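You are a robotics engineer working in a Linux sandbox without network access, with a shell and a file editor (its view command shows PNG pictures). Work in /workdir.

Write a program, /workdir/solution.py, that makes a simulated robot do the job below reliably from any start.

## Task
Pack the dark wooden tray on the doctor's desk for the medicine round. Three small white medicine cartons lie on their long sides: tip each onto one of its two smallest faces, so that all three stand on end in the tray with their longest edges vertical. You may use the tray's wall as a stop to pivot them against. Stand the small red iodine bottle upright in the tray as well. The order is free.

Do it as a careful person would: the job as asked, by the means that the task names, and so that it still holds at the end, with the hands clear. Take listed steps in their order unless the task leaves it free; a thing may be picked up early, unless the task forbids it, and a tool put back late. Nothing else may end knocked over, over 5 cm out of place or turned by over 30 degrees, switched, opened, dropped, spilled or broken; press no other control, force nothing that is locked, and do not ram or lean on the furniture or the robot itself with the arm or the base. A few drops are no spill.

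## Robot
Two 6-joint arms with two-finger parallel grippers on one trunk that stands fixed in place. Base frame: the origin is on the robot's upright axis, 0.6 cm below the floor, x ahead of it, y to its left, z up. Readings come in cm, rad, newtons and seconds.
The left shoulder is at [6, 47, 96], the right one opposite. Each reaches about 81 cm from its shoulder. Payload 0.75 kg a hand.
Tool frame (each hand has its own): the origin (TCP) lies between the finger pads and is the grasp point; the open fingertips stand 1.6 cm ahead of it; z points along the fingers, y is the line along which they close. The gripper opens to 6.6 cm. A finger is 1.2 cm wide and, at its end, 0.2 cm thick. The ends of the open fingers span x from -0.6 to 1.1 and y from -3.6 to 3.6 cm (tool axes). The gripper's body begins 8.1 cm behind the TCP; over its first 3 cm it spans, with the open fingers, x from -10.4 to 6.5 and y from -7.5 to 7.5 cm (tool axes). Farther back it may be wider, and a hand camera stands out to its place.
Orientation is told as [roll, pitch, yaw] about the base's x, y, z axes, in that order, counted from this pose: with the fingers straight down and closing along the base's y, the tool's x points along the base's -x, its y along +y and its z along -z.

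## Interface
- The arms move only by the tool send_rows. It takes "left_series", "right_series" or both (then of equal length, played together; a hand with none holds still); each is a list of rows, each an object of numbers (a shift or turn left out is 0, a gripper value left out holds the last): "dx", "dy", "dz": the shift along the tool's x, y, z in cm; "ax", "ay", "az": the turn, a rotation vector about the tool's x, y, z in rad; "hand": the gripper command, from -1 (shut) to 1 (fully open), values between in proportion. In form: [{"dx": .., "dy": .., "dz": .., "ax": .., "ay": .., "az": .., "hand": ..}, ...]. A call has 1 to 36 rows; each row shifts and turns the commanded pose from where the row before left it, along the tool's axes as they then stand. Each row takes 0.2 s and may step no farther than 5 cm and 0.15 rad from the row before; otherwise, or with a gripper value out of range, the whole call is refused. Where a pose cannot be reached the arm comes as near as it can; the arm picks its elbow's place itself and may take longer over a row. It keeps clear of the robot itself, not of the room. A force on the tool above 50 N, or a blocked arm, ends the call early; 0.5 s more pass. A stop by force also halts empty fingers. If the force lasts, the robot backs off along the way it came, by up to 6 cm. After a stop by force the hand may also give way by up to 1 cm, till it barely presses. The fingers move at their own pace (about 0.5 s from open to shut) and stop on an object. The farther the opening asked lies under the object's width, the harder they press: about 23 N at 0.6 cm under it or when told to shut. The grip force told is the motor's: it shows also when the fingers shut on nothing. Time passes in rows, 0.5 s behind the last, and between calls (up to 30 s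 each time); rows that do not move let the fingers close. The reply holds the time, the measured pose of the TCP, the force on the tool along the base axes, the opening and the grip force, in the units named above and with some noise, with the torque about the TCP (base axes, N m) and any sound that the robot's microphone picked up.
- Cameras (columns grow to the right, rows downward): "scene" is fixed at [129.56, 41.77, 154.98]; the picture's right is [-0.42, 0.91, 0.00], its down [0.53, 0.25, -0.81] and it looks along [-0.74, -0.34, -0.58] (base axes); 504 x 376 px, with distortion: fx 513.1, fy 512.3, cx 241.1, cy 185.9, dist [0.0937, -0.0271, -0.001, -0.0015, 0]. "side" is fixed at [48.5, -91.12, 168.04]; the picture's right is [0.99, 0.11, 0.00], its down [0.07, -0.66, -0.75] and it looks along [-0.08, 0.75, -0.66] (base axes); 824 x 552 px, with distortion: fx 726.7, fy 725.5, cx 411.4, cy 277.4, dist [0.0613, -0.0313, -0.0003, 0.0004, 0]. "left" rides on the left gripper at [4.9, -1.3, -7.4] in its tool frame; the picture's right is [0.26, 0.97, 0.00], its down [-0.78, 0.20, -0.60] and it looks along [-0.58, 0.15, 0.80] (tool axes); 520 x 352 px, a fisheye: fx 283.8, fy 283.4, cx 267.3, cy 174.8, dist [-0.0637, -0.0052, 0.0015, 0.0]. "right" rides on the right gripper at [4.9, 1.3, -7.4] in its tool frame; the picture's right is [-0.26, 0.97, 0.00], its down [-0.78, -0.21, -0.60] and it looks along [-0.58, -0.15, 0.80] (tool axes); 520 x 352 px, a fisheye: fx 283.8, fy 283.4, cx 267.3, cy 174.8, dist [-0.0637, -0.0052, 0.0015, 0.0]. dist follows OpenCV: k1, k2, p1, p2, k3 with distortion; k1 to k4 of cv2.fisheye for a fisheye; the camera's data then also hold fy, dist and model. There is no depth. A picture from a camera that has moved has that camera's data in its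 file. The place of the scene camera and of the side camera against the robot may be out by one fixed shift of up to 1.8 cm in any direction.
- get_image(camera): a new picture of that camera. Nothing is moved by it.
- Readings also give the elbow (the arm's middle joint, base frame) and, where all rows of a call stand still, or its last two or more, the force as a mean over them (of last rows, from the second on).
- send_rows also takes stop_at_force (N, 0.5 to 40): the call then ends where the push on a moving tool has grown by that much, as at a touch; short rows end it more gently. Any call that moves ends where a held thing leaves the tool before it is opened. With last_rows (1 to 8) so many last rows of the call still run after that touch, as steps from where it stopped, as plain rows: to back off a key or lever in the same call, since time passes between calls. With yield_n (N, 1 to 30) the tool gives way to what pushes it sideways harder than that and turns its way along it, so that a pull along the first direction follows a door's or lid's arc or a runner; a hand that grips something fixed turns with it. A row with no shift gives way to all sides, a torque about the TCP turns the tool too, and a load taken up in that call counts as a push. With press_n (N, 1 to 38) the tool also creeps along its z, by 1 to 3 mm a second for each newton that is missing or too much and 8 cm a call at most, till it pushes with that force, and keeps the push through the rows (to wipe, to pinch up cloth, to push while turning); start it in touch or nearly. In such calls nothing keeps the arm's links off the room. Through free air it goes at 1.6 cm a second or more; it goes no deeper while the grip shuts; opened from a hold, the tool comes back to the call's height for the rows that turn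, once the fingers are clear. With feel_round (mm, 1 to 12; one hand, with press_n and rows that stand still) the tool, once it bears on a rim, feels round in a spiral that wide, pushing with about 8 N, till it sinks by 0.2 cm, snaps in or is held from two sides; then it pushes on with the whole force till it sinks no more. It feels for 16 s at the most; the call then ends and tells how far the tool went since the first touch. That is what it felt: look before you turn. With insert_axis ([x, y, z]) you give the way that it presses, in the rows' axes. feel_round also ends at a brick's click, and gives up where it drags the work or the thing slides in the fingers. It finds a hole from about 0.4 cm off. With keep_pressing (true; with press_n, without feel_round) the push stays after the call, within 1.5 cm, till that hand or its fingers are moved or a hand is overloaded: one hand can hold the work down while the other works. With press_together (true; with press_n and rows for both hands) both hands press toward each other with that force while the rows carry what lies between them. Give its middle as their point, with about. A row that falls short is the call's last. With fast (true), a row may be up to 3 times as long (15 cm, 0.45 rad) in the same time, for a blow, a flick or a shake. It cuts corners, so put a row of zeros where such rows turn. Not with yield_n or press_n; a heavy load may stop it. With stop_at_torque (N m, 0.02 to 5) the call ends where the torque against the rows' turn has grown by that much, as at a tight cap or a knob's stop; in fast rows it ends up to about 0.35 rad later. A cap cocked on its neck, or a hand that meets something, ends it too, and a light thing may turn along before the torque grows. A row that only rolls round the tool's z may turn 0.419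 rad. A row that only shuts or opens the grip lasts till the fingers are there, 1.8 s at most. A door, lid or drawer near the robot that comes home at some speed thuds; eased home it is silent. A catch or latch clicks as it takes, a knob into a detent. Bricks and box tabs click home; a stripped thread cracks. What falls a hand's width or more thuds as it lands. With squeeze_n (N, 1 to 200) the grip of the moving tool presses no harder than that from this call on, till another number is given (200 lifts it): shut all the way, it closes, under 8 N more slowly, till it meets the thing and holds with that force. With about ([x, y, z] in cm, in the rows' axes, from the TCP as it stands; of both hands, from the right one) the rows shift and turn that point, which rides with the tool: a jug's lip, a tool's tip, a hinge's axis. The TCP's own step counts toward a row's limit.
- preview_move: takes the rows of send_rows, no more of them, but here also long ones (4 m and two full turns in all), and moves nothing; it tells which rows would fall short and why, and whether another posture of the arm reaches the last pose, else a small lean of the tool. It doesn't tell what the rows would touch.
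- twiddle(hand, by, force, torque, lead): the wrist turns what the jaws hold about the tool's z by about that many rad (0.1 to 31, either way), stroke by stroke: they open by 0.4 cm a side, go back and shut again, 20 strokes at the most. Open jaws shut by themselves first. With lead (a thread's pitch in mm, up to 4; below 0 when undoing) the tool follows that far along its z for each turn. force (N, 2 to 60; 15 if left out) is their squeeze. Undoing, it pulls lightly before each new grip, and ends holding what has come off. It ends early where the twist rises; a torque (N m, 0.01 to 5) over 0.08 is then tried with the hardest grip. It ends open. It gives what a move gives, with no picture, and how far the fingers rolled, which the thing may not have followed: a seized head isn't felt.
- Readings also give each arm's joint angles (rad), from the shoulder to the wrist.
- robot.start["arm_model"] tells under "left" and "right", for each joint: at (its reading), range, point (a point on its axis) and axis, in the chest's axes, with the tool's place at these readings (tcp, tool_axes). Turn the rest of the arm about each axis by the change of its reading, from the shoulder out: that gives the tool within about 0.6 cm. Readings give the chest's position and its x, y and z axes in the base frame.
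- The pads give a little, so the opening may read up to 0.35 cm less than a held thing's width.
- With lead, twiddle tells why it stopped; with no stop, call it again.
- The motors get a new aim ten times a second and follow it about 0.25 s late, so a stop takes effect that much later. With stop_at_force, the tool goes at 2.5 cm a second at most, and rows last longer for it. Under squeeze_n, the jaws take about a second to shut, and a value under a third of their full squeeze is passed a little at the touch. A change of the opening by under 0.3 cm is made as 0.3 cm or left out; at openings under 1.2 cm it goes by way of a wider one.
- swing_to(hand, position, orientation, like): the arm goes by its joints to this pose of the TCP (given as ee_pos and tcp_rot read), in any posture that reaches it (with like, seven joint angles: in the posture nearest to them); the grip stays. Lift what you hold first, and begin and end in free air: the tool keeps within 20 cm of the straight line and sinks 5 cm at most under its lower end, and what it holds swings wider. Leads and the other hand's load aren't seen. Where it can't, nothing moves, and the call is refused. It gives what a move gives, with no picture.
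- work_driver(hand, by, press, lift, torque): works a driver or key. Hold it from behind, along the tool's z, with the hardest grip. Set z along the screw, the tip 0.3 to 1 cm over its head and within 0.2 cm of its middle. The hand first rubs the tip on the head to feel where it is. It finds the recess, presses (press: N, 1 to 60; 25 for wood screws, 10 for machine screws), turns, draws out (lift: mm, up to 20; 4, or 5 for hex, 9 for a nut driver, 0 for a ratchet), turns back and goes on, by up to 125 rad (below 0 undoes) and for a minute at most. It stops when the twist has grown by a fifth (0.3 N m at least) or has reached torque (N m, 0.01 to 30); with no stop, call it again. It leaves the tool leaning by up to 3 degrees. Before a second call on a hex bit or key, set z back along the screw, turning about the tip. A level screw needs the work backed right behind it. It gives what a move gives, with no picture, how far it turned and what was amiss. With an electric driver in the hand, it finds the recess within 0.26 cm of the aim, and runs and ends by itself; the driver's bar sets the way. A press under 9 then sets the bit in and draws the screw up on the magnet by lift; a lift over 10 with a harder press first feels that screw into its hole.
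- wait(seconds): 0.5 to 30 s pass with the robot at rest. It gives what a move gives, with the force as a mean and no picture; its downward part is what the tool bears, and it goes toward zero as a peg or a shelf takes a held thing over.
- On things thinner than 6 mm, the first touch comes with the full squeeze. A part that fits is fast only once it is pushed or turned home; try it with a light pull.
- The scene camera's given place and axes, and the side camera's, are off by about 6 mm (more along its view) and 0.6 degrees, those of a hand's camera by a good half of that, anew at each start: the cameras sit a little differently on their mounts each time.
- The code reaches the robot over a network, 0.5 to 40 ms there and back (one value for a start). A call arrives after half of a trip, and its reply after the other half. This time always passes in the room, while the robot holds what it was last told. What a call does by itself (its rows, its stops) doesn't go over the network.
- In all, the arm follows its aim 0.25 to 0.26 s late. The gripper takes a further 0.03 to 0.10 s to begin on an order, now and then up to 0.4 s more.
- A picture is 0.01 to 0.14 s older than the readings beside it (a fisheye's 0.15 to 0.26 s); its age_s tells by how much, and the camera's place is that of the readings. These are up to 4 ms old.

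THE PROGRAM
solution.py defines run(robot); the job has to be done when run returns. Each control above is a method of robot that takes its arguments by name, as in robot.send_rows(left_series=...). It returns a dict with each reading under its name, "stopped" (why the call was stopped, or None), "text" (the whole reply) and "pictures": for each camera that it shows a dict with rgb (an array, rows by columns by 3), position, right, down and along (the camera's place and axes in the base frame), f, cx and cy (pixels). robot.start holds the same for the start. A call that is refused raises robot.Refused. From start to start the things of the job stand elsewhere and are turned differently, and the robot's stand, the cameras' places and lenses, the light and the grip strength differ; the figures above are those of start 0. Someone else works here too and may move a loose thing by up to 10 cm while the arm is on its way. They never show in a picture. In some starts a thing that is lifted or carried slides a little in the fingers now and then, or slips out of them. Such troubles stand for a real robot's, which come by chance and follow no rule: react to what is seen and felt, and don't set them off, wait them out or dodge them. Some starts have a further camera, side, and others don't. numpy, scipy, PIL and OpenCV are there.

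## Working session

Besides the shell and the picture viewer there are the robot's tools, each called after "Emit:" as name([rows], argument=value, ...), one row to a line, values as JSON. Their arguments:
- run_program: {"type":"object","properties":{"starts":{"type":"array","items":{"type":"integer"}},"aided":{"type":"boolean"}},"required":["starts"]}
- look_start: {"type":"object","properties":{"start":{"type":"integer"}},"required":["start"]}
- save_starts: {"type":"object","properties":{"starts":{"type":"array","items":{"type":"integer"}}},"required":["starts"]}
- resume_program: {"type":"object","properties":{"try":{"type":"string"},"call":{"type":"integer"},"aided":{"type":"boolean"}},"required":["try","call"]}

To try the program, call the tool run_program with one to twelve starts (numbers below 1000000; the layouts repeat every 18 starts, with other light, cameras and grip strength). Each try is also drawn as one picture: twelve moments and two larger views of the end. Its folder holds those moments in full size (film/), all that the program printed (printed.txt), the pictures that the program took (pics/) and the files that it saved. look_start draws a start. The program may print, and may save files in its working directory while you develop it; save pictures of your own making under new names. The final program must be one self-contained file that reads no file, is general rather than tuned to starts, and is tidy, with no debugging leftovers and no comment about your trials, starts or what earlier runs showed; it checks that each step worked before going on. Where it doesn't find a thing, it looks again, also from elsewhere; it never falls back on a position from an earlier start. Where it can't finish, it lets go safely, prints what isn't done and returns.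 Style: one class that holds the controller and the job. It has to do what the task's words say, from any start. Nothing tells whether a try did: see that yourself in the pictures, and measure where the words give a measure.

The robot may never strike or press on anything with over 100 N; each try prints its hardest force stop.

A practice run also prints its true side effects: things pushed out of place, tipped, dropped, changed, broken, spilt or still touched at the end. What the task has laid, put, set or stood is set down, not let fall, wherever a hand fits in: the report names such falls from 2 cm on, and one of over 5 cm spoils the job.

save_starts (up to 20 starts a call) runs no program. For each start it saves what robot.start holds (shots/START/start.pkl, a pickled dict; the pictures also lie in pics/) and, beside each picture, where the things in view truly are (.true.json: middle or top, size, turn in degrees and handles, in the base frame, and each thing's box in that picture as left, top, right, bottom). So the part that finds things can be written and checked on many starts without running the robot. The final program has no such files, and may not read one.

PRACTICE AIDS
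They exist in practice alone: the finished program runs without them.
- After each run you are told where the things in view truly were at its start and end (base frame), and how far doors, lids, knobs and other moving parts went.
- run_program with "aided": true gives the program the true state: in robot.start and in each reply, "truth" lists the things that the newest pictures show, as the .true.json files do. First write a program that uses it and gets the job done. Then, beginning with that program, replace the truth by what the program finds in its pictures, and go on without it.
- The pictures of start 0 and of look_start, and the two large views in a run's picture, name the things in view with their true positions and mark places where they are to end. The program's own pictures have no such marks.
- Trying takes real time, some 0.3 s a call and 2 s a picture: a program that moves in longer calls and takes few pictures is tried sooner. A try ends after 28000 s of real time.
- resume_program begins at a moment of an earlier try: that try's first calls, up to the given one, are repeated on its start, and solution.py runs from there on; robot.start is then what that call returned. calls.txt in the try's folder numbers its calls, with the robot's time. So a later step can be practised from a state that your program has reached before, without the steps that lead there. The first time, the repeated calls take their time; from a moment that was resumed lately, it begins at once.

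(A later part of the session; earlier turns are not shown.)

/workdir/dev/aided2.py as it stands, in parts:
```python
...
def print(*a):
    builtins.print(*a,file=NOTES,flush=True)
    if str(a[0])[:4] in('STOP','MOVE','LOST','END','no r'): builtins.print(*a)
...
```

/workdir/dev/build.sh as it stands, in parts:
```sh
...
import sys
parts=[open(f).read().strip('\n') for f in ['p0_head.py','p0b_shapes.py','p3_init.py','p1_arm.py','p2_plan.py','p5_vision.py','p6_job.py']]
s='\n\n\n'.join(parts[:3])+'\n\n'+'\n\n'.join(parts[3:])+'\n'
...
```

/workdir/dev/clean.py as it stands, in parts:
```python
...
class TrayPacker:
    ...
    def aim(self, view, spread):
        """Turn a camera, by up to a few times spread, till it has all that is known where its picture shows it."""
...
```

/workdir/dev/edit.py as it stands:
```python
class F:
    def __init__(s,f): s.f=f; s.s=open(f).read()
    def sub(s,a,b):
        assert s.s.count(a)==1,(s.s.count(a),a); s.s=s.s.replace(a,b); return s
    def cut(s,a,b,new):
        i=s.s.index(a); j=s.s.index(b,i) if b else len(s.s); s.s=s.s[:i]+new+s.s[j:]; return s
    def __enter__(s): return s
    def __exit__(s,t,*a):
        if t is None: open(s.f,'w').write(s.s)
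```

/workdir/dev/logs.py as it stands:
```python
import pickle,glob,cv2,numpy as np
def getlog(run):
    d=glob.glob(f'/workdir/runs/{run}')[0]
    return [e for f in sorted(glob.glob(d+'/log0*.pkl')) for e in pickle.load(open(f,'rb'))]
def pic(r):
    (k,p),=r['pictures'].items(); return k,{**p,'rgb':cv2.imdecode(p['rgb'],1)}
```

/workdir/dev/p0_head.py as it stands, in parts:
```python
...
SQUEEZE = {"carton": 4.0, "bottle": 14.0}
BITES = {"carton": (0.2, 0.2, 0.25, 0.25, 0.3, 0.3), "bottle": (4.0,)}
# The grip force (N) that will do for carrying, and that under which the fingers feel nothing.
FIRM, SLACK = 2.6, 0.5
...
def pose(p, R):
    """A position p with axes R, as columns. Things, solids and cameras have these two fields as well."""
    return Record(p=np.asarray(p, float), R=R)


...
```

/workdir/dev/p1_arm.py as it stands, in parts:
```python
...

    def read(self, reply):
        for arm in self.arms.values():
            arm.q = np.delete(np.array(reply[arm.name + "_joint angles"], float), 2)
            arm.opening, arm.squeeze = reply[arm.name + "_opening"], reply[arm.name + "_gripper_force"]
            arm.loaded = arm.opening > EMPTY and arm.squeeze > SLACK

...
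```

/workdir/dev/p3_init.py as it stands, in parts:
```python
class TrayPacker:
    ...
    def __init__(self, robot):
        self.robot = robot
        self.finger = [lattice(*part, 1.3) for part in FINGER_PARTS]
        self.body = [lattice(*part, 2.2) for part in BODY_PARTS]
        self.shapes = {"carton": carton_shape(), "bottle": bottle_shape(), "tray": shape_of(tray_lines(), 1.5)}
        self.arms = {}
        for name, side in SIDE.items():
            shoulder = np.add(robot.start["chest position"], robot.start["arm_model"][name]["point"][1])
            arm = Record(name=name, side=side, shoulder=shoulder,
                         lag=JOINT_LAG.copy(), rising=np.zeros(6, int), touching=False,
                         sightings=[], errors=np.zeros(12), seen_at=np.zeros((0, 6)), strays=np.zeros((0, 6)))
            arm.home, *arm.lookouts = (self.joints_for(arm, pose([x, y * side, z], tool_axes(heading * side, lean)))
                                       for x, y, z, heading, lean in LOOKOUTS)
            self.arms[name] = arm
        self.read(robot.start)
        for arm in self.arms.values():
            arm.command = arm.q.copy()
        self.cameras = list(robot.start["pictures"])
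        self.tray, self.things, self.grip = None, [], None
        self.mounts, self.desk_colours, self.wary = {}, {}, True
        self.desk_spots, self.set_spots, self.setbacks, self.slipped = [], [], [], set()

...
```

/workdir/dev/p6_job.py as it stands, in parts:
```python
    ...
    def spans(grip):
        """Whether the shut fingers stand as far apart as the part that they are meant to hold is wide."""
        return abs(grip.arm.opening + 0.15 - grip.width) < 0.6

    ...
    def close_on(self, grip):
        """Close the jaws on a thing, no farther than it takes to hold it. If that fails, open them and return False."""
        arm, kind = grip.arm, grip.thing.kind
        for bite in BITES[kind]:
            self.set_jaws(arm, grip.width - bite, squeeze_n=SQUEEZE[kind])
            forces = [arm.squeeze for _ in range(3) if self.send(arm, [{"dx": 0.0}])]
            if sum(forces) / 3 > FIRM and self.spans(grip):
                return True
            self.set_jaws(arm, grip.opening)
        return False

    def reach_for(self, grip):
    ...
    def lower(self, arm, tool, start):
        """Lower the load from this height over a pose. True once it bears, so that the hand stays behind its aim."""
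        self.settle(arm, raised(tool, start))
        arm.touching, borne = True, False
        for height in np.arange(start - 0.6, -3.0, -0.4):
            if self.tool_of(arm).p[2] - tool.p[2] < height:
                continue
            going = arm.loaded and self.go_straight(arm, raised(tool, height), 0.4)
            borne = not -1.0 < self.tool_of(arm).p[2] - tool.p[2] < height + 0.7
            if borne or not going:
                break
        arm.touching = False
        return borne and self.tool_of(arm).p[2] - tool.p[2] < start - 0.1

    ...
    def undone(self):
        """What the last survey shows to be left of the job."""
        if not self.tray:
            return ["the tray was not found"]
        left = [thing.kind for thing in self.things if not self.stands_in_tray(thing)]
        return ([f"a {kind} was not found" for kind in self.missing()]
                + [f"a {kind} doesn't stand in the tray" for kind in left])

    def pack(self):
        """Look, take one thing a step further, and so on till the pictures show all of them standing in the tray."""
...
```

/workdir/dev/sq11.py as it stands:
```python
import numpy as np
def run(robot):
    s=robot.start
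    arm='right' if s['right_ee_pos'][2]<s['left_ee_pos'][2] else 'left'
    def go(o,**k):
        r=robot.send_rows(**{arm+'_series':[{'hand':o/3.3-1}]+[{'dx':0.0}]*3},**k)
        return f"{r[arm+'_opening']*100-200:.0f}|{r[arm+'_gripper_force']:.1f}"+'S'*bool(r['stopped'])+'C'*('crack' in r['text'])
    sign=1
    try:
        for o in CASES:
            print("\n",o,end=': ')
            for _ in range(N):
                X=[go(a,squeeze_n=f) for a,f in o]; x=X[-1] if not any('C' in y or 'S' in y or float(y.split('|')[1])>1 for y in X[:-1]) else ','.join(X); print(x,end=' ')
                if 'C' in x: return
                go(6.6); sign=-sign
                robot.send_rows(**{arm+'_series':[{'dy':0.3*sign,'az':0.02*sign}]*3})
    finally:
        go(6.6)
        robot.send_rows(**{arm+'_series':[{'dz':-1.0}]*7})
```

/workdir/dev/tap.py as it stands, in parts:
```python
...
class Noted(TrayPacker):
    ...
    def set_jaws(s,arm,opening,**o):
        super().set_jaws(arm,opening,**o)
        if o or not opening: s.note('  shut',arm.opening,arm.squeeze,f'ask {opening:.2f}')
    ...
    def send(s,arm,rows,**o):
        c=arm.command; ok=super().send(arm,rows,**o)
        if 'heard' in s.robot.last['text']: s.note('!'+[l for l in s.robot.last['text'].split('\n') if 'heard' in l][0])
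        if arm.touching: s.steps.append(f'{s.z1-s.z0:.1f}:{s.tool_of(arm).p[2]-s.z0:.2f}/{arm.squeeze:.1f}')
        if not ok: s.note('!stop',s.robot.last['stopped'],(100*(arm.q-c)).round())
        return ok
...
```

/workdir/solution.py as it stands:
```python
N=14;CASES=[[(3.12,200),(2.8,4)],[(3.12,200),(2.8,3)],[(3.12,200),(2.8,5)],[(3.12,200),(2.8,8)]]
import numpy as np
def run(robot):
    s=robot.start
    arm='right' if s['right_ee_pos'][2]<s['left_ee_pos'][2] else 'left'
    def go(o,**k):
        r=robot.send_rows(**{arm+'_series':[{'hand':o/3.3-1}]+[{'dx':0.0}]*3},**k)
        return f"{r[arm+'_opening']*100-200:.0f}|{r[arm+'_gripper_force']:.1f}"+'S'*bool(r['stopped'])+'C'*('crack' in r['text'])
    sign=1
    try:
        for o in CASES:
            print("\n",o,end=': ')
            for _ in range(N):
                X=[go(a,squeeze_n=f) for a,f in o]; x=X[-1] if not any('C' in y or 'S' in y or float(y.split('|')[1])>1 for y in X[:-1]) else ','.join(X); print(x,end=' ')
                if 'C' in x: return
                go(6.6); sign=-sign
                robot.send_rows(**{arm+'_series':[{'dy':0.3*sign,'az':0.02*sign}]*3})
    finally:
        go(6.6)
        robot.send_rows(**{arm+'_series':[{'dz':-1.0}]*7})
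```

```bash
cd /workdir/runs; grep shut 044_start84/notes.txt | tail -n +4 | awk '{print $6,$3}' | sort | uniq -c; cat 038*/printed.txt | tail -9; cat 036*/printed.txt 037*/printed.txt | sed 's/stopped in row . ([a-z]* hand): */S/g' | cut -c1-330
```

```text
      1 0.00 3.74
      1 2.70 2.58
      2 2.70 2.6
      2 2.70 2.66
      1 2.70 2.68
      9 2.70 2.7
      4 2.70 2.72
      1 2.70 2.74
      2 2.70 2.75
     10 2.70 2.87
      5 2.75 2.66
      2 2.75 2.68
      6 2.75 2.7
      2 2.75 2.72
      2 2.75 2.74
      1 2.75 2.83
      8 2.75 2.87
      2 2.75 2.89
      4 2.75 2.91
      2 2.80 2.68
      6 2.80 2.7
      1 2.80 2.72
      3 2.80 2.75
      1 2.80 2.77
     11 2.80 2.87
      4 2.80 2.91
      3 2.80 2.96
8 4.3 2.72|6 2.72|6 2.72|6 2.72|6 2.72|6 2.72|6 2.72|6 2.72|6
6 3.05 2.72|5 2.72|4 2.72|4 2.72|5 2.72|4 2.72|4 2.72|4 2.72|5
6 3.2 2.62|6 2.62|5 2.62|5 2.72|6 2.62|6 2.62|6 2.62|5 2.62|6
6 3.4 2.82|4 2.82|4 2.84|5 2.78|4 2.78|3 2.78|4 2.78|5 2.78|6
6 4.3 2.68|5 2.68|6 2.68|6 2.68|5 2.72|6 2.72|5 2.72|6 2.80|4
4 3.05 2.60|4 2.60|4 2.60|4 2.60|5 2.60|4 2.72|4 2.60|4 2.60|4
4 3.2 2.80|5 2.80|3 2.80|4 2.80|4 2.60|2 2.80|4 2.60|4 2.80|3
4 3.4 2.72|5 2.80|4 2.80|6 2.72|5 2.84|4 2.84|6 2.84|6 2.84|4
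4 4.3 2.74|2 2.84|5 2.84|6 2.72|4 2.72|6 2.64|5 2.72|4 2.72|2

 6.6 2.8 {'squeeze_n': 4}: 2.84/3.8 2.8/3.8 2.8/4.0 2.8/3.8 2.8/3.5 2.84/2.1 2.8/3.7 2.8/3.9 2.8/3.7 2.8/3.7 2.8/4.1 2.8/3.8 2.8/3.3 2.8/3.1 2.84/2.5 2.84/2.4 2.8/4.2 2.8/3.2 2.8/3.2 2.84/2.4 
 6.6 2.7 {'squeeze_n': 4}: 2.8/3.9 2.8/3.4 2.84/2.3 2.8/3.7 2.8/3.5 2.8/3.3 2.8/4.1 2.8/3.7 2.84/2.8 2.8/3.8 2.8/4.0 2.8/4.2 2.72/1.4 2.64/4.8 2.72/1.0 2.72/0.8 2.72/0.7 2.72/1.2 2.64/4.8 2.72/0.6 
 6.6 2.6 {'squeeze_n': 4}: 2.64/0.0 heard: crack S
 6.6 2.8 {'squeeze_n': 4}: 2.81/3.7 S2.81/3.3 S2.83/1.9 2.81/3.5 S2.79/3.5 S2.83/2.2 2.83/2.5 2.81/3.6 S2.83/1.9 2.79/3.5 S2.81/3.2 S2.81/3.5 S2.79/3.2 S2.81/3.5 S2.81/3.5 S2.79/3.8 S2.79/2.9 S2.83/2.3 2.79/3.1 S2.79/3.7 
 6.6 2.7 {'squeeze_n': 4}: 2.79/3.6 2.7/1.0 S2.66/1.9 2.87/0.0 2.87/0.1 2.7/1.1 2.72/0.9 2.72/0.7 2.72/0.4 2.72/0.5 2.75/0.0 2.87/0.1 2.87/0.1 2.74/0.2 2.72/0.3 2.75/0.0 2.7/0.6 2.72/0.6 2.75/0.1 2.87/0.1 
 6.6 2.6 {'squeeze_n': 4}: 2.64/2.7 2.6/0.1 heard: crack 
```

```bash
cd /workdir/dev; (echo "N=16;CASES=[[(2.95,4)],[(2.9,4)],[(2.85,4)],[(2.8,4)]]"; cat sq11.py) > ../solution.py
```

```text
(no output)
```

Emit:
resume_program(try="044_start84", call=144)

```text
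start 84: the program ran to its end; ended at 367 s after 57 calls; force stops 0; side effects: sample box broken; picture: runs/056_start84/film.png
truly, at the start (base frame, cm): medicine box middle [32.4, -12.3, 77.2], turned 64.0 degrees; wooden tray middle [49.8, -2.0, 77.9], turned -91.0 degrees; medicine box middle [27.9, -1.4, 77.2], turned -162.0 degrees; medicine box middle [28.2, 7.1, 77.2], turned 108.0 degrees; iodine bottle middle [29.6, 18.1, 79.0], turned -51.0 degrees; wooden tray top [49.8, -2.0, 76.0], turned -91.0 degrees; mouse mat middle [51.1, -1.4, 74.9], turned -161.0 degrees; keyboard three key middle [65.4, 12.1, 76.4], slid to -0.0 (shut 0.0, open 0.2); keyboard six key middle [65.3, 10.0, 76.5], slid to -0.0 (shut 0.0, open 0.2); keyboard nine key middle [65.2, 7.9, 76.6], slid to -0.0 (shut 0.0, open 0.2); keyboard two key middle [67.5, 12.0, 76.4], slid to -0.0 (shut 0.0, open 0.2); keyboard five key middle [67.4, 9.9, 76.5], slid to -0.0 (shut 0.0, open 0.2); keyboard eight key middle [67.3, 7.8, 76.6], slid to -0.0 (shut 0.0, open 0.2); pen middle [67.6, 19.9, 75.2], turned 179.0 degrees; keyboard zero key middle [69.6, 14.0, 76.3], slid to -0.0 (shut 0.0, open 0.2); keyboard one key middle [69.6, 11.9, 76.4], slid to -0.0 (shut 0.0, open 0.2)
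truly, at the end (base frame, cm): medicine box middle [52.1, 5.0, 79.9], turned -170.0 degrees; wooden tray middle [49.8, -2.0, 77.9], turned -91.0 degrees; medicine box middle [27.1, -1.4, 77.2], turned -161.0 degrees; medicine box middle [55.7, -5.0, 79.9], turned 10.0 degrees; iodine bottle middle [29.6, 18.1, 79.0], turned -51.0 degrees; wooden tray top [49.8, -2.0, 76.0], turned -91.0 degrees; mouse mat middle [51.1, -1.4, 74.9], turned -161.0 degrees; desk upper drawer middle [40.9, 7.1, 60.0], slid to 0.0 (shut 0.0, open 33.0); keyboard nine key middle [65.2, 7.9, 76.6], slid to -0.0 (shut 0.0, open 0.2); keyboard six key middle [65.3, 10.0, 76.5], slid to -0.0 (shut 0.0, open 0.2); keyboard three key middle [65.4, 12.1, 76.4], slid to -0.0 (shut 0.0, open 0.2); keyboard eight key middle [67.3, 7.8, 76.6], slid to -0.0 (shut 0.0, open 0.2); keyboard five key middle [67.4, 9.9, 76.5], slid to -0.0 (shut 0.0, open 0.2); keyboard two key middle [67.5, 12.0, 76.4], slid to -0.0 (shut 0.0, open 0.2); keyboard seven key middle [69.4, 7.7, 76.6], slid to -0.0 (shut 0.0, open 0.2); keyboard four key middle [69.5, 9.8, 76.5], slid to -0.0 (shut 0.0, open 0.2)
truly, parts that move: keyboard three key slides from 0 (shut) to 2 (open) mm: -0 at the start, -0 to -0 on the way, -0 at the end; keyboard six key slides from 0 (shut) to 2 (open) mm: -0 at the start, -0 to -0 on the way, -0 at the end; keyboard nine key slides from 0 (shut) to 2 (open) mm: -0 at the start, -0 to -0 on the way, -0 at the end; keyboard two key slides from 0 (shut) to 2 (open) mm: -0 at the start, -0 to -0 on the way, -0 at the end; keyboard five key slides from 0 (shut) to 2 (open) mm: -0 at the start, -0 to -0 on the way, -0 at the end; keyboard eight key slides from 0 (shut) to 2 (open) mm: -0 at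 the start, -0 to -0 on the way, -0 at the end; keyboard zero key slides from 0 (shut) to 2 (open) mm: -0 at the start, -0 to -0 on the way, -0 at the end; keyboard one key slides from 0 (shut) to 2 (open) mm: -0 at the start, -0 to -0 on the way, -0 at the end

 [(2.95, 4)]: 94|2.0 98|3.8 94|1.8 93|4.5S 81|3.9 87|4.4 96|0.2 93|1.8 100|0.1 83|4.5 87|4.2 89|0.8 94|1.9 100|0.1 87|4.0 87|0.1 
 [(2.9, 4)]: 94|2.4 100|0.0 89|0.1C
```

Emit:
resume_program(try="022_start90", call=63)

```text
start 90: the program ran to its end; ended at 131 s after 6 calls; force stops 0; side effects: sample box broken; picture: runs/057_start90/film.png
truly, at the start (base frame, cm): medicine box middle [41.1, -18.9, 77.1], turned 51.0 degrees; wooden tray middle [59.0, 1.8, 77.8], turned -87.0 degrees; medicine box middle [38.2, -5.0, 77.1], turned 57.0 degrees; medicine box middle [41.1, 5.0, 77.1], turned 63.0 degrees; iodine bottle middle [36.0, 12.6, 78.8], turned -72.0 degrees; wooden tray top [59.0, 1.8, 75.9], turned -87.0 degrees; mouse mat middle [60.3, 2.5, 74.7], turned -157.0 degrees
truly, at the end (base frame, cm): medicine box middle [41.1, -18.9, 77.1], turned 51.0 degrees; wooden tray middle [59.0, 1.8, 77.8], turned -87.0 degrees; medicine box middle [38.2, -5.0, 77.1], turned 57.0 degrees; medicine box middle [41.9, 4.4, 77.1], turned 69.0 degrees; iodine bottle middle [36.0, 12.6, 78.8], turned -72.0 degrees; wooden tray top [59.0, 1.8, 75.9], turned -87.0 degrees; mouse mat middle [60.3, 2.5, 74.7], turned -157.0 degrees; desk upper drawer middle [49.6, 10.3, 59.9], slid to 0.0 (shut 0.0, open 33.0); keyboard nine key middle [73.7, 12.7, 76.4], slid to -0.0 (shut 0.0, open 0.2); keyboard six key middle [73.7, 14.8, 76.3], slid to -0.0 (shut 0.0, open 0.2); keyboard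 three key middle [73.6, 16.9, 76.2], slid to -0.0 (shut 0.0, open 0.2); keyboard eight key middle [75.8, 12.8, 76.4], slid to -0.0 (shut 0.0, open 0.2); keyboard five key middle [75.8, 14.9, 76.3], slid to -0.0 (shut 0.0, open 0.2); keyboard two key middle [75.7, 17.0, 76.2], slid to -0.0 (shut 0.0, open 0.2); keyboard seven key middle [77.9, 12.8, 76.4], slid to -0.0 (shut 0.0, open 0.2); keyboard four key middle [77.9, 14.9, 76.3], slid to -0.0 (shut 0.0, open 0.2)
truly, parts that move: desk upper drawer slides from 0 (shut) to 330 (open) mm: 0 at the start, 0 to 0 on the way, 0 at the end; keyboard nine key slides from 0 (shut) to 2 (open) mm: -0 at the start, -0 to -0 on the way, -0 at the end; keyboard six key slides from 0 (shut) to 2 (open) mm: -0 at the start, -0 to -0 on the way, -0 at the end; keyboard three key slides from 0 (shut) to 2 (open) mm: -0 at the start, -0 to -0 on the way, -0 at the end; keyboard eight key slides from 0 (shut) to 2 (open) mm: -0 at the start, -0 to -0 on the way, -0 at the end; keyboard five key slides from 0 (shut) to 2 (open) mm: -0 at the start, -0 to -0 on the way, -0 at the end; keyboard two key slides from 0 (shut) to 2 (open) mm: -0 at the start, -0 to -0 on the way, -0 at the end; keyboard seven key slides from 0 (shut) to 2 (open) mm: -0 at the start, -0 to -0 on the way, -0 at the end

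 [(2.95, 4)]: 112|0.0 100|0.0SC
```

```bash
cd /workdir/runs; grep -E -B4 -A7 "(lowered|not borne) \[.* -(3.0|1.8|1.3)\]" 0[12]*/notes.txt | cut -c1-170; cd ../dev; python - <<'E'
from logs import *
L=getlog('044_start84')
print([k for k in L[145][2] if not k.startswith(('left','right'))], L[145][2].get('heard'), 'heard' in L[146][2], 'text' in L[0][2])
E
```

```text
015_start26/notes.txt-[219]   slide [ 0.3 -0.1  0.1] [0.9 2.0 0.2]
015_start26/notes.txt-[219]   track 4 by [ 0.1 -0.5 -0.2] 1.9 bel 0.36 0.48 0.45 0.36 err [-0.1 -1.2 -1.3] tilt 84 h 8.3 foot 4.2
015_start26/notes.txt-[220]     settle [ 0.0 -0.1  0.0] 0.3
015_start26/notes.txt-[221]     settle [0.1 0.2 0.1] 0.3
015_start26/notes.txt:[230]   lowered [ 0.2  0.2 -1.3] [-7.2, -2.6, 12.2]
015_start26/notes.txt-[249] survey 9s [57.9 -8.6 74.7]
015_start26/notes.txt-[249]      carton end [-5.0 -2.3] bel 0.72 err [-0.1 -0.1  0.0] tilt 90 h 7.8 foot 1.3
015_start26/notes.txt-[249]      carton end [ 5.9 -6.2] bel 0.69 err [-0.0 -0.0 -0.0] tilt 90 h 7.8 foot 1.3
015_start26/notes.txt-[249]      carton end [1.9 3.9] bel 0.57 err [-0.3 -0.2  0.0] tilt 90 h 7.8 foot 1.3
015_start26/notes.txt-[249]      bottle side [-1.4  7.5] bel 0.51 err [-0.2  0.1 -0.0] tilt 90 h 4.4 foot 1.1
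--
015_start7/notes.txt-[141]   slide [-0.0  0.1 -0.2] [ 0.4 -0.4  0.2]
015_start7/notes.txt-[141]   track 4 by [-0.3  0.0 -1.9] 2.4 bel 0.50 0.30 0.42 0.58 err [ 0.1  0.4 -2.1] tilt 1 h 8.5 foot 5.1
015_start7/notes.txt-[143]     settle [-0.0  0.0 -0.1] 0.3
015_start7/notes.txt-[144]     settle [-0.1 -0.1 -0.1] 0.5
015_start7/notes.txt:[154]   lowered [ 0.2 -0.3 -1.8] [2.8, -0.9, 11.4]
015_start7/notes.txt-[172] survey 8s [53.1  4.0 75.0]
015_start7/notes.txt-[172]      bottle end [-5.1  6.3] bel 0.60 err [-0.0  0.0  0.1] tilt 0 h 8.5 foot 1.3
015_start7/notes.txt-[172]      carton end [2.0 3.6] bel 0.59 err [ 0.2  0.1 -0.0] tilt 90 h 7.8 foot 1.3
015_start7/notes.txt-[172]      carton end [ 5.4 -6.9] bel 0.56 err [ 0.1  0.0 -0.0] tilt 90 h 7.8 foot 1.3
015_start7/notes.txt-[172]      carton side [-18.2   2.5] bel 0.48 err [ 0.2 -0.2 -0.0] tilt 0 h 5.0 foot 0.0
015_start7/notes.txt-[172] plan 0s carton side right held [1.3 0.0 1.9] open 5.6 endlean 70 m -0.0 room 1.1 [-5.0 -3.5] head 18
015_start7/notes.txt-[178]   track 4 by [ 0.1 -0.1  0.4] 0.9 bel 0.47 0.48 0.56 0.41 0.40 0.44 err [ 0.2 -0.2 -0.1] tilt 0 h 5.0 foot 0.0
--
019_start61/notes.txt-[159]   track 4 by [-0.1  0.0 -0.1] 0.1 bel 0.02 0.01 -0.00 err [ 1.8 -1.3  2.7] tilt 8 h 9.3 foot 1.1
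019_start61/notes.txt-[161]     settle [0.1 0.1 0.1] 0.1
019_start61/notes.txt-[163] !stop stopped in row 4 (left hand): the held thing left the tool; the commanded pose is now the measured one [-0.0 -2.0 -1.0  0.0  0.0  0.0]
019_start61/notes.txt-[163] !unsettled [-0.7  0.3 -2.1] 2.2
019_start61/notes.txt:[173] !not borne [-0.0  0.1 -3.0] [-17.5, 17.0, 16.3]
019_start61/notes.txt-[191] survey 11s [52.9  4.4 74.5]
019_start61/notes.txt-[191]      carton side [-20.1 -20.1] bel 0.57 err [ 0.2 -0.2 -0.0] tilt 0 h 5.0 foot 0.0
019_start61/notes.txt-[191]      carton end [ 5.6 -6.6] bel 0.56 err [ 0.0  0.0 -0.0] tilt 90 h 7.8 foot 1.3
019_start61/notes.txt-[191]      carton end [2.1 3.3] bel 0.55 err [-0.0  0.1  0.0] tilt 90 h 7.8 foot 1.3
019_start61/notes.txt-[191]      bottle end [-8.5 10.8] bel 0.49 err [-0.0  0.1  0.1] tilt 0 h 8.5 foot 1.3
019_start61/notes.txt-[191] plan 0s carton side right held [1.4 0.0 1.7] open 6.6 endlean 70 m -0.4 room 1.7 [-5.0 -3.5] head 18
019_start61/notes.txt-[197]   track 4 by [0.0 0.1 0.0] 0.6 bel 0.00 0.07 0.05 0.01 err [ 0.2 -0.2  0.0] tilt 0 h 5.0 foot 0.0
['stopped', 'text', 'clock', 'chest position', 'chest axes', 'heard', 'stopped in row 3 (left hand)', 'truth', 'pictures'] crack False True
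```

```bash
cd /workdir/dev; python - <<'E'
from edit import F
with F('p0_head.py') as f:
    f.sub('''BITES = {"carton": (0.2, 0.2, 0.25, 0.25, 0.3, 0.3), "bottle": (4.0,)}''','''BITES = {"carton": (0.2, 0.2, 0.25, 0.3, math.inf), "bottle": (math.inf,)}''')
with F('p3_init.py') as f:
    f.sub('''        self.arms = {}
''','''        self.arms, self.cracked = {}, False
''')
with F('p1_arm.py') as f:
    f.sub('''    def read(self, reply):
''','''    def read(self, reply):
        self.cracked |= "crack" in str(reply.get("heard"))
''')
with F('p6_job.py') as f:
    f.sub('''            self.set_jaws(arm, grip.width - bite, squeeze_n=SQUEEZE[kind])
            forces = [arm.squeeze for _ in range(3) if self.send(arm, [{"dx": 0.0}])]
            if sum(forces) / 3 > FIRM and self.spans(grip):
                return True
            self.set_jaws(arm, grip.opening)
        return False
''','''            self.set_jaws(arm, max(grip.width - bite, 0.0), squeeze_n=SQUEEZE[kind])
            firm = arm.squeeze > FIRM
            if firm and self.spans(grip):
                return True
            self.set_jaws(arm, grip.opening)
            if firm:
                break
        return False
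''')
    f.sub('''        """Lower the load from this height over a pose. True once it bears, so that the hand stays behind its aim."""
''','''        """Lower the load from this height over a pose; True once it bears: the hand lags, or slides on past the pose."""
''')
    f.sub("not -1.0 <","not -1.4 <")
    f.sub('''                + [f"a {kind} doesn't stand in the tray" for kind in left])
''','''                + [f"a {kind} doesn't stand in the tray" for kind in left]
                + (["something was heard to crack"] if self.cracked else []))
''')
    f.sub('"""What the last survey shows to be left of the job."""','"""What is left of the job by the last survey, or has gone wrong with it."""')
E
./build.sh; awk 'length>120{print FILENAME": "FNR}' ../solution.py; ./build.sh tap.py
```

```text
1399 ../solution.py
../solution.py: 1319
1475 ../solution.py
```

Emit:
run_program(starts=[84,90,65,44,87,76,63,55], aided=true)

```text
start 84: the program ran to its end; ended at 424 s after 254 calls; force stops 0; side effects: none; picture: runs/058_start84/film.png
truly, at the start (base frame, cm): medicine box middle [32.4, -12.3, 77.2], turned 64.0 degrees; wooden tray middle [49.8, -2.0, 77.9], turned -91.0 degrees; medicine box middle [27.9, -1.4, 77.2], turned -162.0 degrees; medicine box middle [28.2, 7.1, 77.2], turned 108.0 degrees; iodine bottle middle [29.6, 18.1, 79.0], turned -51.0 degrees; wooden tray top [49.8, -2.0, 76.0], turned -91.0 degrees; mouse mat middle [51.1, -1.4, 74.9], turned -161.0 degrees; keyboard three key middle [65.4, 12.1, 76.4], slid to -0.0 (shut 0.0, open 0.2); keyboard six key middle [65.3, 10.0, 76.5], slid to -0.0 (shut 0.0, open 0.2); keyboard nine key middle [65.2, 7.9, 76.6], slid to -0.0 (shut 0.0, open 0.2); keyboard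 two key middle [67.5, 12.0, 76.4], slid to -0.0 (shut 0.0, open 0.2); keyboard five key middle [67.4, 9.9, 76.5], slid to -0.0 (shut 0.0, open 0.2); keyboard eight key middle [67.3, 7.8, 76.6], slid to -0.0 (shut 0.0, open 0.2); pen middle [67.6, 19.9, 75.2], turned 179.0 degrees; keyboard zero key middle [69.6, 14.0, 76.3], slid to -0.0 (shut 0.0, open 0.2); keyboard one key middle [69.6, 11.9, 76.4], slid to -0.0 (shut 0.0, open 0.2)
truly, at the end (base frame, cm): medicine box middle [44.9, -5.1, 79.9], turned 158.0 degrees; wooden tray middle [49.8, -2.0, 77.9], turned -91.0 degrees; medicine box middle [55.8, 5.2, 79.9], turned -22.0 degrees; medicine box middle [55.6, -5.4, 79.9], turned -22.0 degrees; iodine bottle middle [45.0, 5.2, 80.3], turned 2.0 degrees; wooden tray top [49.8, -2.0, 76.0], turned -91.0 degrees
truly, parts that move: keyboard three key slides from 0 (shut) to 2 (open) mm: -0 at the start, -0 to -0 on the way, -0 at the end; keyboard six key slides from 0 (shut) to 2 (open) mm: -0 at the start, -0 to -0 on the way, -0 at the end; keyboard nine key slides from 0 (shut) to 2 (open) mm: -0 at the start, -0 to -0 on the way, -0 at the end; keyboard two key slides from 0 (shut) to 2 (open) mm: -0 at the start, -0 to -0 on the way, -0 at the end; keyboard five key slides from 0 (shut) to 2 (open) mm: -0 at the start, -0 to -0 on the way, -0 at the end; keyboard eight key slides from 0 (shut) to 2 (open) mm: -0 at the start, -0 to -0 on the way, -0 at the end; keyboard zero key slides from 0 (shut) to 2 (open) mm: -0 at the start, -0 to -0 on the way, -0 at the end; keyboard one key slides from 0 (shut) to 2 (open) mm: -0 at the start, -0 to -0 on the way, -0 at the end
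!changed 4 by [0.0 0.0 0.0] 0.0 bel 0.59 err [ 3.7  4.5 -0.0] tilt 0 h 5.0 foot 0.0
!pick failed 4.9
!stop stopped in row 4 (right hand): the held thing left the tool; the commanded pose is now the measured one [ 0.0 -1.0  0.0  1.0 -0.0 -1.0]
!stop stopped in row 3 (left hand): the held thing left the tool; the commanded pose is now the measured one [-0.0  0.0 -0.0 -1.0  0.0  0.0]
All three cartons and the bottle stand in the tray.

start 90: the program ran to its end; ended at 393 s after 243 calls; force stops 0; side effects: none; picture: runs/058_start90/film.png
truly, at the start (base frame, cm): medicine box middle [41.1, -18.9, 77.1], turned 51.0 degrees; wooden tray middle [59.0, 1.8, 77.8], turned -87.0 degrees; medicine box middle [38.2, -5.0, 77.1], turned 57.0 degrees; medicine box middle [41.1, 5.0, 77.1], turned 63.0 degrees; iodine bottle middle [36.0, 12.6, 78.8], turned -72.0 degrees; wooden tray top [59.0, 1.8, 75.9], turned -87.0 degrees; mouse mat middle [60.3, 2.5, 74.7], turned -157.0 degrees
truly, at the end (base frame, cm): medicine box middle [54.5, -5.2, 79.8], turned 159.0 degrees; wooden tray middle [59.0, 1.8, 77.8], turned -87.0 degrees; medicine box middle [54.0, 4.8, 79.8], turned 159.0 degrees; medicine box middle [61.5, -1.5, 79.8], turned -21.0 degrees; iodine bottle middle [64.3, 8.7, 80.1], turned 22.0 degrees; wooden tray top [59.0, 1.8, 75.9], turned -87.0 degrees
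truly, parts that move: desk upper drawer slides from 0 (shut) to 330 (open) mm: 0 at the start, 0 to 0 on the way, 0 at the end; keyboard nine key slides from 0 (shut) to 2 (open) mm: -0 at the start, -0 to -0 on the way, -0 at the end; keyboard six key slides from 0 (shut) to 2 (open) mm: -0 at the start, -0 to -0 on the way, -0 at the end; keyboard three key slides from 0 (shut) to 2 (open) mm: -0 at the start, -0 to -0 on the way, -0 at the end; keyboard eight key slides from 0 (shut) to 2 (open) mm: -0 at the start, -0 to -0 on the way, -0 at the end; keyboard five key slides from 0 (shut) to 2 (open) mm: -0 at the start, -0 to -0 on the way, -0 at the end; keyboard two key slides from 0 (shut) to 2 (open) mm: -0 at the start, -0 to -0 on the way, -0 at the end; keyboard seven key slides from 0 (shut) to 2 (open) mm: -0 at the start, -0 to -0 on the way, -0 at the end
!stop stopped in row 4 (left hand): the held thing left the tool; the commanded pose is now the measured one [-0.0  0.0 -1.0 -0.0  1.0  0.0]
!stop stopped in row 4 (left hand): the held thing left the tool; the commanded pose is now the measured one [ 0.0  0.0  0.0  1.0 -0.0 -1.0]
All three cartons and the bottle stand in the tray.

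start 65: the program ran to its end; ended at 1545 s after 858 calls; force stops 2, the hardest at 61 N; side effects: sample box broken; picture: runs/058_start65/film.png
truly, at the start (base frame, cm): medicine box middle [28.3, -18.5, 76.6], turned 16.0 degrees; wooden tray middle [51.7, -5.4, 77.3], turned -94.0 degrees; medicine box middle [33.6, -6.1, 76.6], turned 74.0 degrees; medicine box middle [27.9, 0.8, 76.6], turned 96.0 degrees; iodine bottle middle [36.7, 18.3, 78.3], turned -70.0 degrees; wooden tray top [51.7, -5.4, 75.4], turned -94.0 degrees; keyboard six key middle [67.9, 5.7, 75.8], slid to -0.0 (shut 0.0, open 0.2); keyboard nine key middle [67.7, 3.6, 75.9], slid to -0.0 (shut 0.0, open 0.2); keyboard three key middle [68.1, 7.8, 75.7], slid to -0.0 (shut 0.0, open 0.2)
truly, at the end (base frame, cm): medicine box middle [28.7, -21.9, 76.6], turned 18.0 degrees; wooden tray middle [51.7, -5.4, 77.3], turned -94.0 degrees; medicine box middle [57.8, -2.4, 79.3], turned -24.0 degrees; medicine box middle [56.9, -12.2, 79.3], turned -24.0 degrees; iodine bottle middle [47.7, 1.9, 79.6], turned -51.0 degrees; wooden tray top [51.7, -5.4, 75.4], turned -94.0 degrees
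truly, parts that move: keyboard six key slides from 0 (shut) to 2 (open) mm: -0 at the start, -0 to -0 on the way, -0 at the end; keyboard nine key slides from 0 (shut) to 2 (open) mm: -0 at the start, -0 to -0 on the way, -0 at the end; keyboard three key slides from 0 (shut) to 2 (open) mm: -0 at the start, -0 to -0 on the way, -0 at the end; desk upper drawer slides from 0 (shut) to 330 (open) mm: 0 at the start, 0 to 0 on the way, 0 at the end; keyboard two key slides from 0 (shut) to 2 (open) mm: -0 at the start, -0 to -0 on the way, -0 at the end; keyboard five key slides from 0 (shut) to 2 (open) mm: -0 at the start, -0 to -0 on the way, -0 at the end; keyboard eight key slides from 0 (shut) to 2 (open) mm: -0 at the start, -0 to -0 on the way, -0 at the end; keyboard zero key slides from 0 (shut) to 2 (open) mm: -0 at the start, -0 to -0 on the way, -0 at the end
!stop stopped in row 4 (right hand): the held thing left the tool; the commanded pose is now the measured one [ 0.0 -1.0 -1.0  1.0  0.0 -0.0]
!heard: crack
!pick failed 5.59
!pick failed 6.57
!pick failed 5.55
!pick failed 6.59
!pick failed 5.6
!pick failed 6.57
!pick failed 5.55
!pick failed 6.59
!pick failed 6.59
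!pick failed 6.55
!pick failed 6.57
!pick failed 6.55
A carton slipped out of the fingers.
!pick failed 0.0
!pick failed 6.57
!pick failed 6.59
!stop stopped in row 1 (right hand): the force on the tool passed its limit at 61 N (the readings are from after the stop); the commanded pose is now the measured one [-0.0 -6.0 -1.0 -1.0  5.0  6.0]
!pick failed 6.59
!stop stopped in row 5 (right hand): the force on the tool passed its limit at 50 N (the readings are from after the stop); the commanded pose is now the measured one [ 0.0 -7.0  1.0 -0.0  4.0  4.0]
!unsettled [0.1 0.1 0.9] 1.6
!pick failed 6.59
Not done: a carton doesn't stand in the tray; something was heard to crack

start 44: the program ran to its end; ended at 388 s after 234 calls; force stops 0; side effects: none; picture: runs/058_start44/film.png
truly, at the start (base frame, cm): medicine box middle [38.4, -21.6, 76.9], turned -176.0 degrees; wooden tray middle [58.2, -8.4, 77.6], turned -96.0 degrees; medicine box middle [38.4, -12.7, 76.9], turned 5.0 degrees; medicine box middle [37.6, -2.1, 76.9], turned 38.0 degrees; iodine bottle middle [41.8, 7.3, 78.7], turned 127.0 degrees; wooden tray top [58.2, -8.4, 75.8], turned -96.0 degrees; mouse mat middle [59.6, -7.9, 74.6], turned -166.0 degrees
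truly, at the end (base frame, cm): medicine box middle [60.3, -8.4, 79.6], turned -129.0 degrees; wooden tray middle [58.2, -8.4, 77.6], turned -96.0 degrees; medicine box middle [52.7, -14.9, 79.6], turned 51.0 degrees; medicine box middle [54.1, -0.6, 79.6], turned 51.0 degrees; iodine bottle middle [63.1, -16.0, 80.0], turned 85.0 degrees; wooden tray top [58.2, -8.4, 75.8], turned -96.0 degrees
truly, parts that move: desk upper drawer slides from 0 (shut) to 330 (open) mm: 0 at the start, 0 to 0 on the way, 0 at the end; keyboard nine key slides from 0 (shut) to 2 (open) mm: -0 at the start, -0 to -0 on the way, -0 at the end; keyboard six key slides from 0 (shut) to 2 (open) mm: -0 at the start, -0 to -0 on the way, -0 at the end; keyboard three key slides from 0 (shut) to 2 (open) mm: -0 at the start, -0 to -0 on the way, -0 at the end; keyboard eight key slides from 0 (shut) to 2 (open) mm: -0 at the start, -0 to -0 on the way, -0 at the end; keyboard five key slides from 0 (shut) to 2 (open) mm: -0 at the start, -0 to -0 on the way, -0 at the end; keyboard two key slides from 0 (shut) to 2 (open) mm: -0 at the start, -0 to -0 on the way, -0 at the end; keyboard seven key slides from 0 (shut) to 2 (open) mm: -0 at the start, -0 to -0 on the way, -0 at the end
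All three cartons and the bottle stand in the tray.

start 87: the program ran to its end; ended at 379 s after 235 calls; force stops 0; side effects: none; picture: runs/058_start87/film.png
truly, at the start (base frame, cm): medicine box middle [37.3, -20.9, 76.2], turned -137.0 degrees; wooden tray middle [56.0, -3.7, 76.8], turned -93.0 degrees; medicine box middle [38.6, -10.2, 76.2], turned -96.0 degrees; medicine box middle [34.5, -1.2, 76.2], turned -1.0 degrees; iodine bottle middle [39.0, 12.7, 77.9], turned 103.0 degrees; wooden tray top [56.0, -3.7, 75.0], turned -93.0 degrees; mouse mat middle [57.4, -3.2, 73.8], turned -163.0 degrees
truly, at the end (base frame, cm): medicine box middle [50.5, -13.8, 78.8], turned -10.0 degrees; wooden tray middle [56.0, -3.7, 76.8], turned -93.0 degrees; medicine box middle [61.6, -7.1, 78.8], turned -10.0 degrees; medicine box middle [51.1, -3.3, 78.8], turned -10.0 degrees; iodine bottle middle [51.6, 3.3, 79.2], turned 73.0 degrees; wooden tray top [56.0, -3.7, 75.0], turned -93.0 degrees
truly, parts that move: desk upper drawer slides from 0 (shut) to 330 (open) mm: 0 at the start, 0 to 0 on the way, 0 at the end; keyboard nine key slides from 0 (shut) to 2 (open) mm: -0 at the start, -0 to -0 on the way, -0 at the end; keyboard six key slides from 0 (shut) to 2 (open) mm: -0 at the start, -0 to -0 on the way, -0 at the end; keyboard eight key slides from 0 (shut) to 2 (open) mm: -0 at the start, -0 to -0 on the way, -0 at the end; keyboard three key slides from 0 (shut) to 2 (open) mm: -0 at the start, -0 to -0 on the way, -0 at the end; keyboard five key slides from 0 (shut) to 2 (open) mm: -0 at the start, -0 to -0 on the way, -0 at the end; keyboard seven key slides from 0 (shut) to 2 (open) mm: -0 at the start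, -0 to -0 on the way, -0 at the end; keyboard two key slides from 0 (shut) to 2 (open) mm: -0 at the start, -0 to -0 on the way, -0 at the end
All three cartons and the bottle stand in the tray.

start 76: the program ran to its end; ended at 379 s after 236 calls; force stops 0; side effects: none; picture: runs/058_start76/film.png
truly, at the start (base frame, cm): medicine box middle [33.2, -14.1, 76.5], turned 14.0 degrees; wooden tray middle [50.0, 0.1, 77.1], turned -88.0 degrees; medicine box middle [29.1, -4.8, 76.5], turned 41.0 degrees; medicine box middle [32.2, 9.1, 76.5], turned -21.0 degrees; iodine bottle middle [26.9, 16.0, 78.2], turned 150.0 degrees; wooden tray top [50.0, 0.1, 75.3], turned -88.0 degrees; mouse mat middle [51.3, 0.8, 74.1], turned -158.0 degrees; keyboard nine key middle [64.8, 10.8, 75.8], slid to -0.0 (shut 0.0, open 0.2); keyboard six key middle [64.8, 12.9, 75.7], slid to -0.0 (shut 0.0, open 0.2); keyboard three key middle [64.8, 15.0, 75.6], slid to -0.0 (shut 0.0, open 0.2); keyboard eight key middle [66.9, 10.9, 75.8], slid to -0.0 (shut 0.0, open 0.2); keyboard five key middle [66.9, 13.0, 75.7], slid to -0.0 (shut 0.0, open 0.2); keyboard two key middle [66.9, 15.1, 75.6], slid to -0.0 (shut 0.0, open 0.2); desk upper drawer middle [40.6, 8.7, 59.3], slid to 0.0 (shut 0.0, open 33.0); keyboard seven key middle [69.0, 10.9, 75.8], slid to -0.0 (shut 0.0, open 0.2); keyboard four key middle [69.0, 13.0, 75.7], slid to -0.0 (shut 0.0, open 0.2)
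truly, at the end (base frame, cm): medicine box middle [55.9, -6.4, 79.1], turned 168.0 degrees; wooden tray middle [50.0, 0.1, 77.1], turned -88.0 degrees; medicine box middle [45.2, -3.8, 79.1], turned 168.0 degrees; medicine box middle [55.5, 3.5, 79.1], turned 168.0 degrees; iodine bottle middle [44.9, 6.8, 79.5], turned -121.0 degrees; wooden tray top [50.0, 0.1, 75.3], turned -88.0 degrees
truly, parts that move: keyboard nine key slides from 0 (shut) to 2 (open) mm: -0 at the start, -0 to -0 on the way, -0 at the end; keyboard six key slides from 0 (shut) to 2 (open) mm: -0 at the start, -0 to -0 on the way, -0 at the end; keyboard three key slides from 0 (shut) to 2 (open) mm: -0 at the start, -0 to -0 on the way, -0 at the end; keyboard eight key slides from 0 (shut) to 2 (open) mm: -0 at the start, -0 to -0 on the way, -0 at the end; keyboard five key slides from 0 (shut) to 2 (open) mm: -0 at the start, -0 to -0 on the way, -0 at the end; keyboard two key slides from 0 (shut) to 2 (open) mm: -0 at the start, -0 to -0 on the way, -0 at the end; desk upper drawer slides from 0 (shut) to 330 (open) mm: 0 at the start, 0 to 0 on the way, 0 at the end; keyboard seven key slides from 0 (shut) to 2 (open) mm: -0 at the start, -0 to -0 on the way, -0 at the end
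All three cartons and the bottle stand in the tray.

start 63: the program ran to its end; ended at 472 s after 294 calls; force stops 0; side effects: none; picture: runs/058_start63/film.png
truly, at the start (base frame, cm): medicine box middle [33.9, -17.7, 76.3], turned -66.0 degrees; wooden tray middle [50.7, -0.2, 77.0], turned -87.0 degrees; medicine box middle [30.1, -8.5, 76.3], turned -130.0 degrees; medicine box middle [30.4, 2.9, 76.3], turned 114.0 degrees; iodine bottle middle [25.4, 19.5, 78.0], turned -137.0 degrees; wooden tray top [50.7, -0.2, 75.1], turned -87.0 degrees; keyboard three key middle [65.4, 14.8, 75.4], slid to -0.0 (shut 0.0, open 0.2); keyboard six key middle [65.4, 12.7, 75.5], slid to -0.0 (shut 0.0, open 0.2); keyboard nine key middle [65.5, 10.6, 75.6], slid to -0.0 (shut 0.0, open 0.2); keyboard two key middle [67.5, 14.9, 75.4], slid to -0.0 (shut 0.0, open 0.2); keyboard five key middle [67.5, 12.8, 75.5], slid to -0.0 (shut 0.0, open 0.2); keyboard eight key middle [67.5, 10.7, 75.6], slid to -0.0 (shut 0.0, open 0.2); pen middle [67.1, 22.7, 74.3], turned -177.0 degrees; keyboard zero key middle [69.5, 17.0, 75.3], slid to -0.0 (shut 0.0, open 0.2); keyboard one key middle [69.6, 14.9, 75.4], slid to -0.0 (shut 0.0, open 0.2); keyboard four key middle [69.6, 12.8, 75.5], slid to -0.0 (shut 0.0, open 0.2)
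truly, at the end (base frame, cm): medicine box middle [46.4, -6.7, 79.0], turned 0.0 degrees; wooden tray middle [50.7, -0.2, 77.0], turned -87.0 degrees; medicine box middle [56.0, 7.2, 79.0], turned 0.0 degrees; medicine box middle [56.7, -3.1, 79.0], turned 0.0 degrees; iodine bottle middle [45.5, 2.8, 79.3], turned -19.0 degrees; wooden tray top [50.7, -0.2, 75.1], turned -87.0 degrees
truly, parts that move: keyboard three key slides from 0 (shut) to 2 (open) mm: -0 at the start, -0 to -0 on the way, -0 at the end; keyboard six key slides from 0 (shut) to 2 (open) mm: -0 at the start, -0 to -0 on the way, -0 at the end; keyboard nine key slides from 0 (shut) to 2 (open) mm: -0 at the start, -0 to -0 on the way, -0 at the end; keyboard two key slides from 0 (shut) to 2 (open) mm: -0 at the start, -0 to -0 on the way, -0 at the end; keyboard five key slides from 0 (shut) to 2 (open) mm: -0 at the start, -0 to -0 on the way, -0 at the end; keyboard eight key slides from 0 (shut) to 2 (open) mm: -0 at the start, -0 to -0 on the way, -0 at the end; keyboard zero key slides from 0 (shut) to 2 (open) mm: -0 at the start, -0 to -0 on the way, -0 at the end; keyboard one key slides from 0 (shut) to 2 (open) mm: -0 at the start, -0 to -0 on the way, -0 at the end
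!slid [-0.2 -0.0  0.4] [ 0.2  9.9 -0.6]
!slid [ 1.7 -0.3  2.8] [ 0.9 -1.7 -1.4]
!pick failed 6.6
All three cartons and the bottle stand in the tray.

start 55: the program ran to its end; ended at 382 s after 236 calls; force stops 0; side effects: none; picture: runs/058_start55/film.png
truly, at the start (base frame, cm): medicine box middle [31.1, -12.3, 76.5], turned 124.0 degrees; wooden tray middle [54.8, 2.3, 77.2], turned -91.0 degrees; medicine box middle [32.1, -2.1, 76.5], turned -171.0 degrees; medicine box middle [38.0, 12.7, 76.5], turned 44.0 degrees; iodine bottle middle [50.0, 23.0, 78.3], turned -150.0 degrees; wooden tray top [54.8, 2.3, 75.3], turned -91.0 degrees; mouse mat middle [56.1, 2.9, 74.2], turned -161.0 degrees
truly, at the end (base frame, cm): medicine box middle [56.8, -4.7, 79.2], turned -17.0 degrees; wooden tray middle [54.8, 2.3, 77.2], turned -91.0 degrees; medicine box middle [60.6, 5.5, 79.2], turned -17.0 degrees; medicine box middle [50.0, 2.1, 79.2], turned -17.0 degrees; iodine bottle middle [50.3, 9.1, 79.5], turned -174.0 degrees; wooden tray top [54.8, 2.3, 75.3], turned -91.0 degrees
truly, parts that move: desk upper drawer slides from 0 (shut) to 330 (open) mm: 0 at the start, 0 to 0 on the way, 0 at the end; keyboard nine key slides from 0 (shut) to 2 (open) mm: -0 at the start, -0 to -0 on the way, -0 at the end; keyboard eight key slides from 0 (shut) to 2 (open) mm: -0 at the start, -0 to -0 on the way, -0 at the end; keyboard six key slides from 0 (shut) to 2 (open) mm: -0 at the start, -0 to -0 on the way, -0 at the end; keyboard seven key slides from 0 (shut) to 2 (open) mm: -0 at the start, -0 to -0 on the way, -0 at the end; keyboard five key slides from 0 (shut) to 2 (open) mm: -0 at the start, -0 to -0 on the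 way, -0 at the end; keyboard three key slides from 0 (shut) to 2 (open) mm: -0 at the start, -0 to -0 on the way, -0 at the end; keyboard print key slides from 0 (shut) to 2 (open) mm: -0 at the start, -0 to -0 on the way, -0 at the end
All three cartons and the bottle stand in the tray.
```

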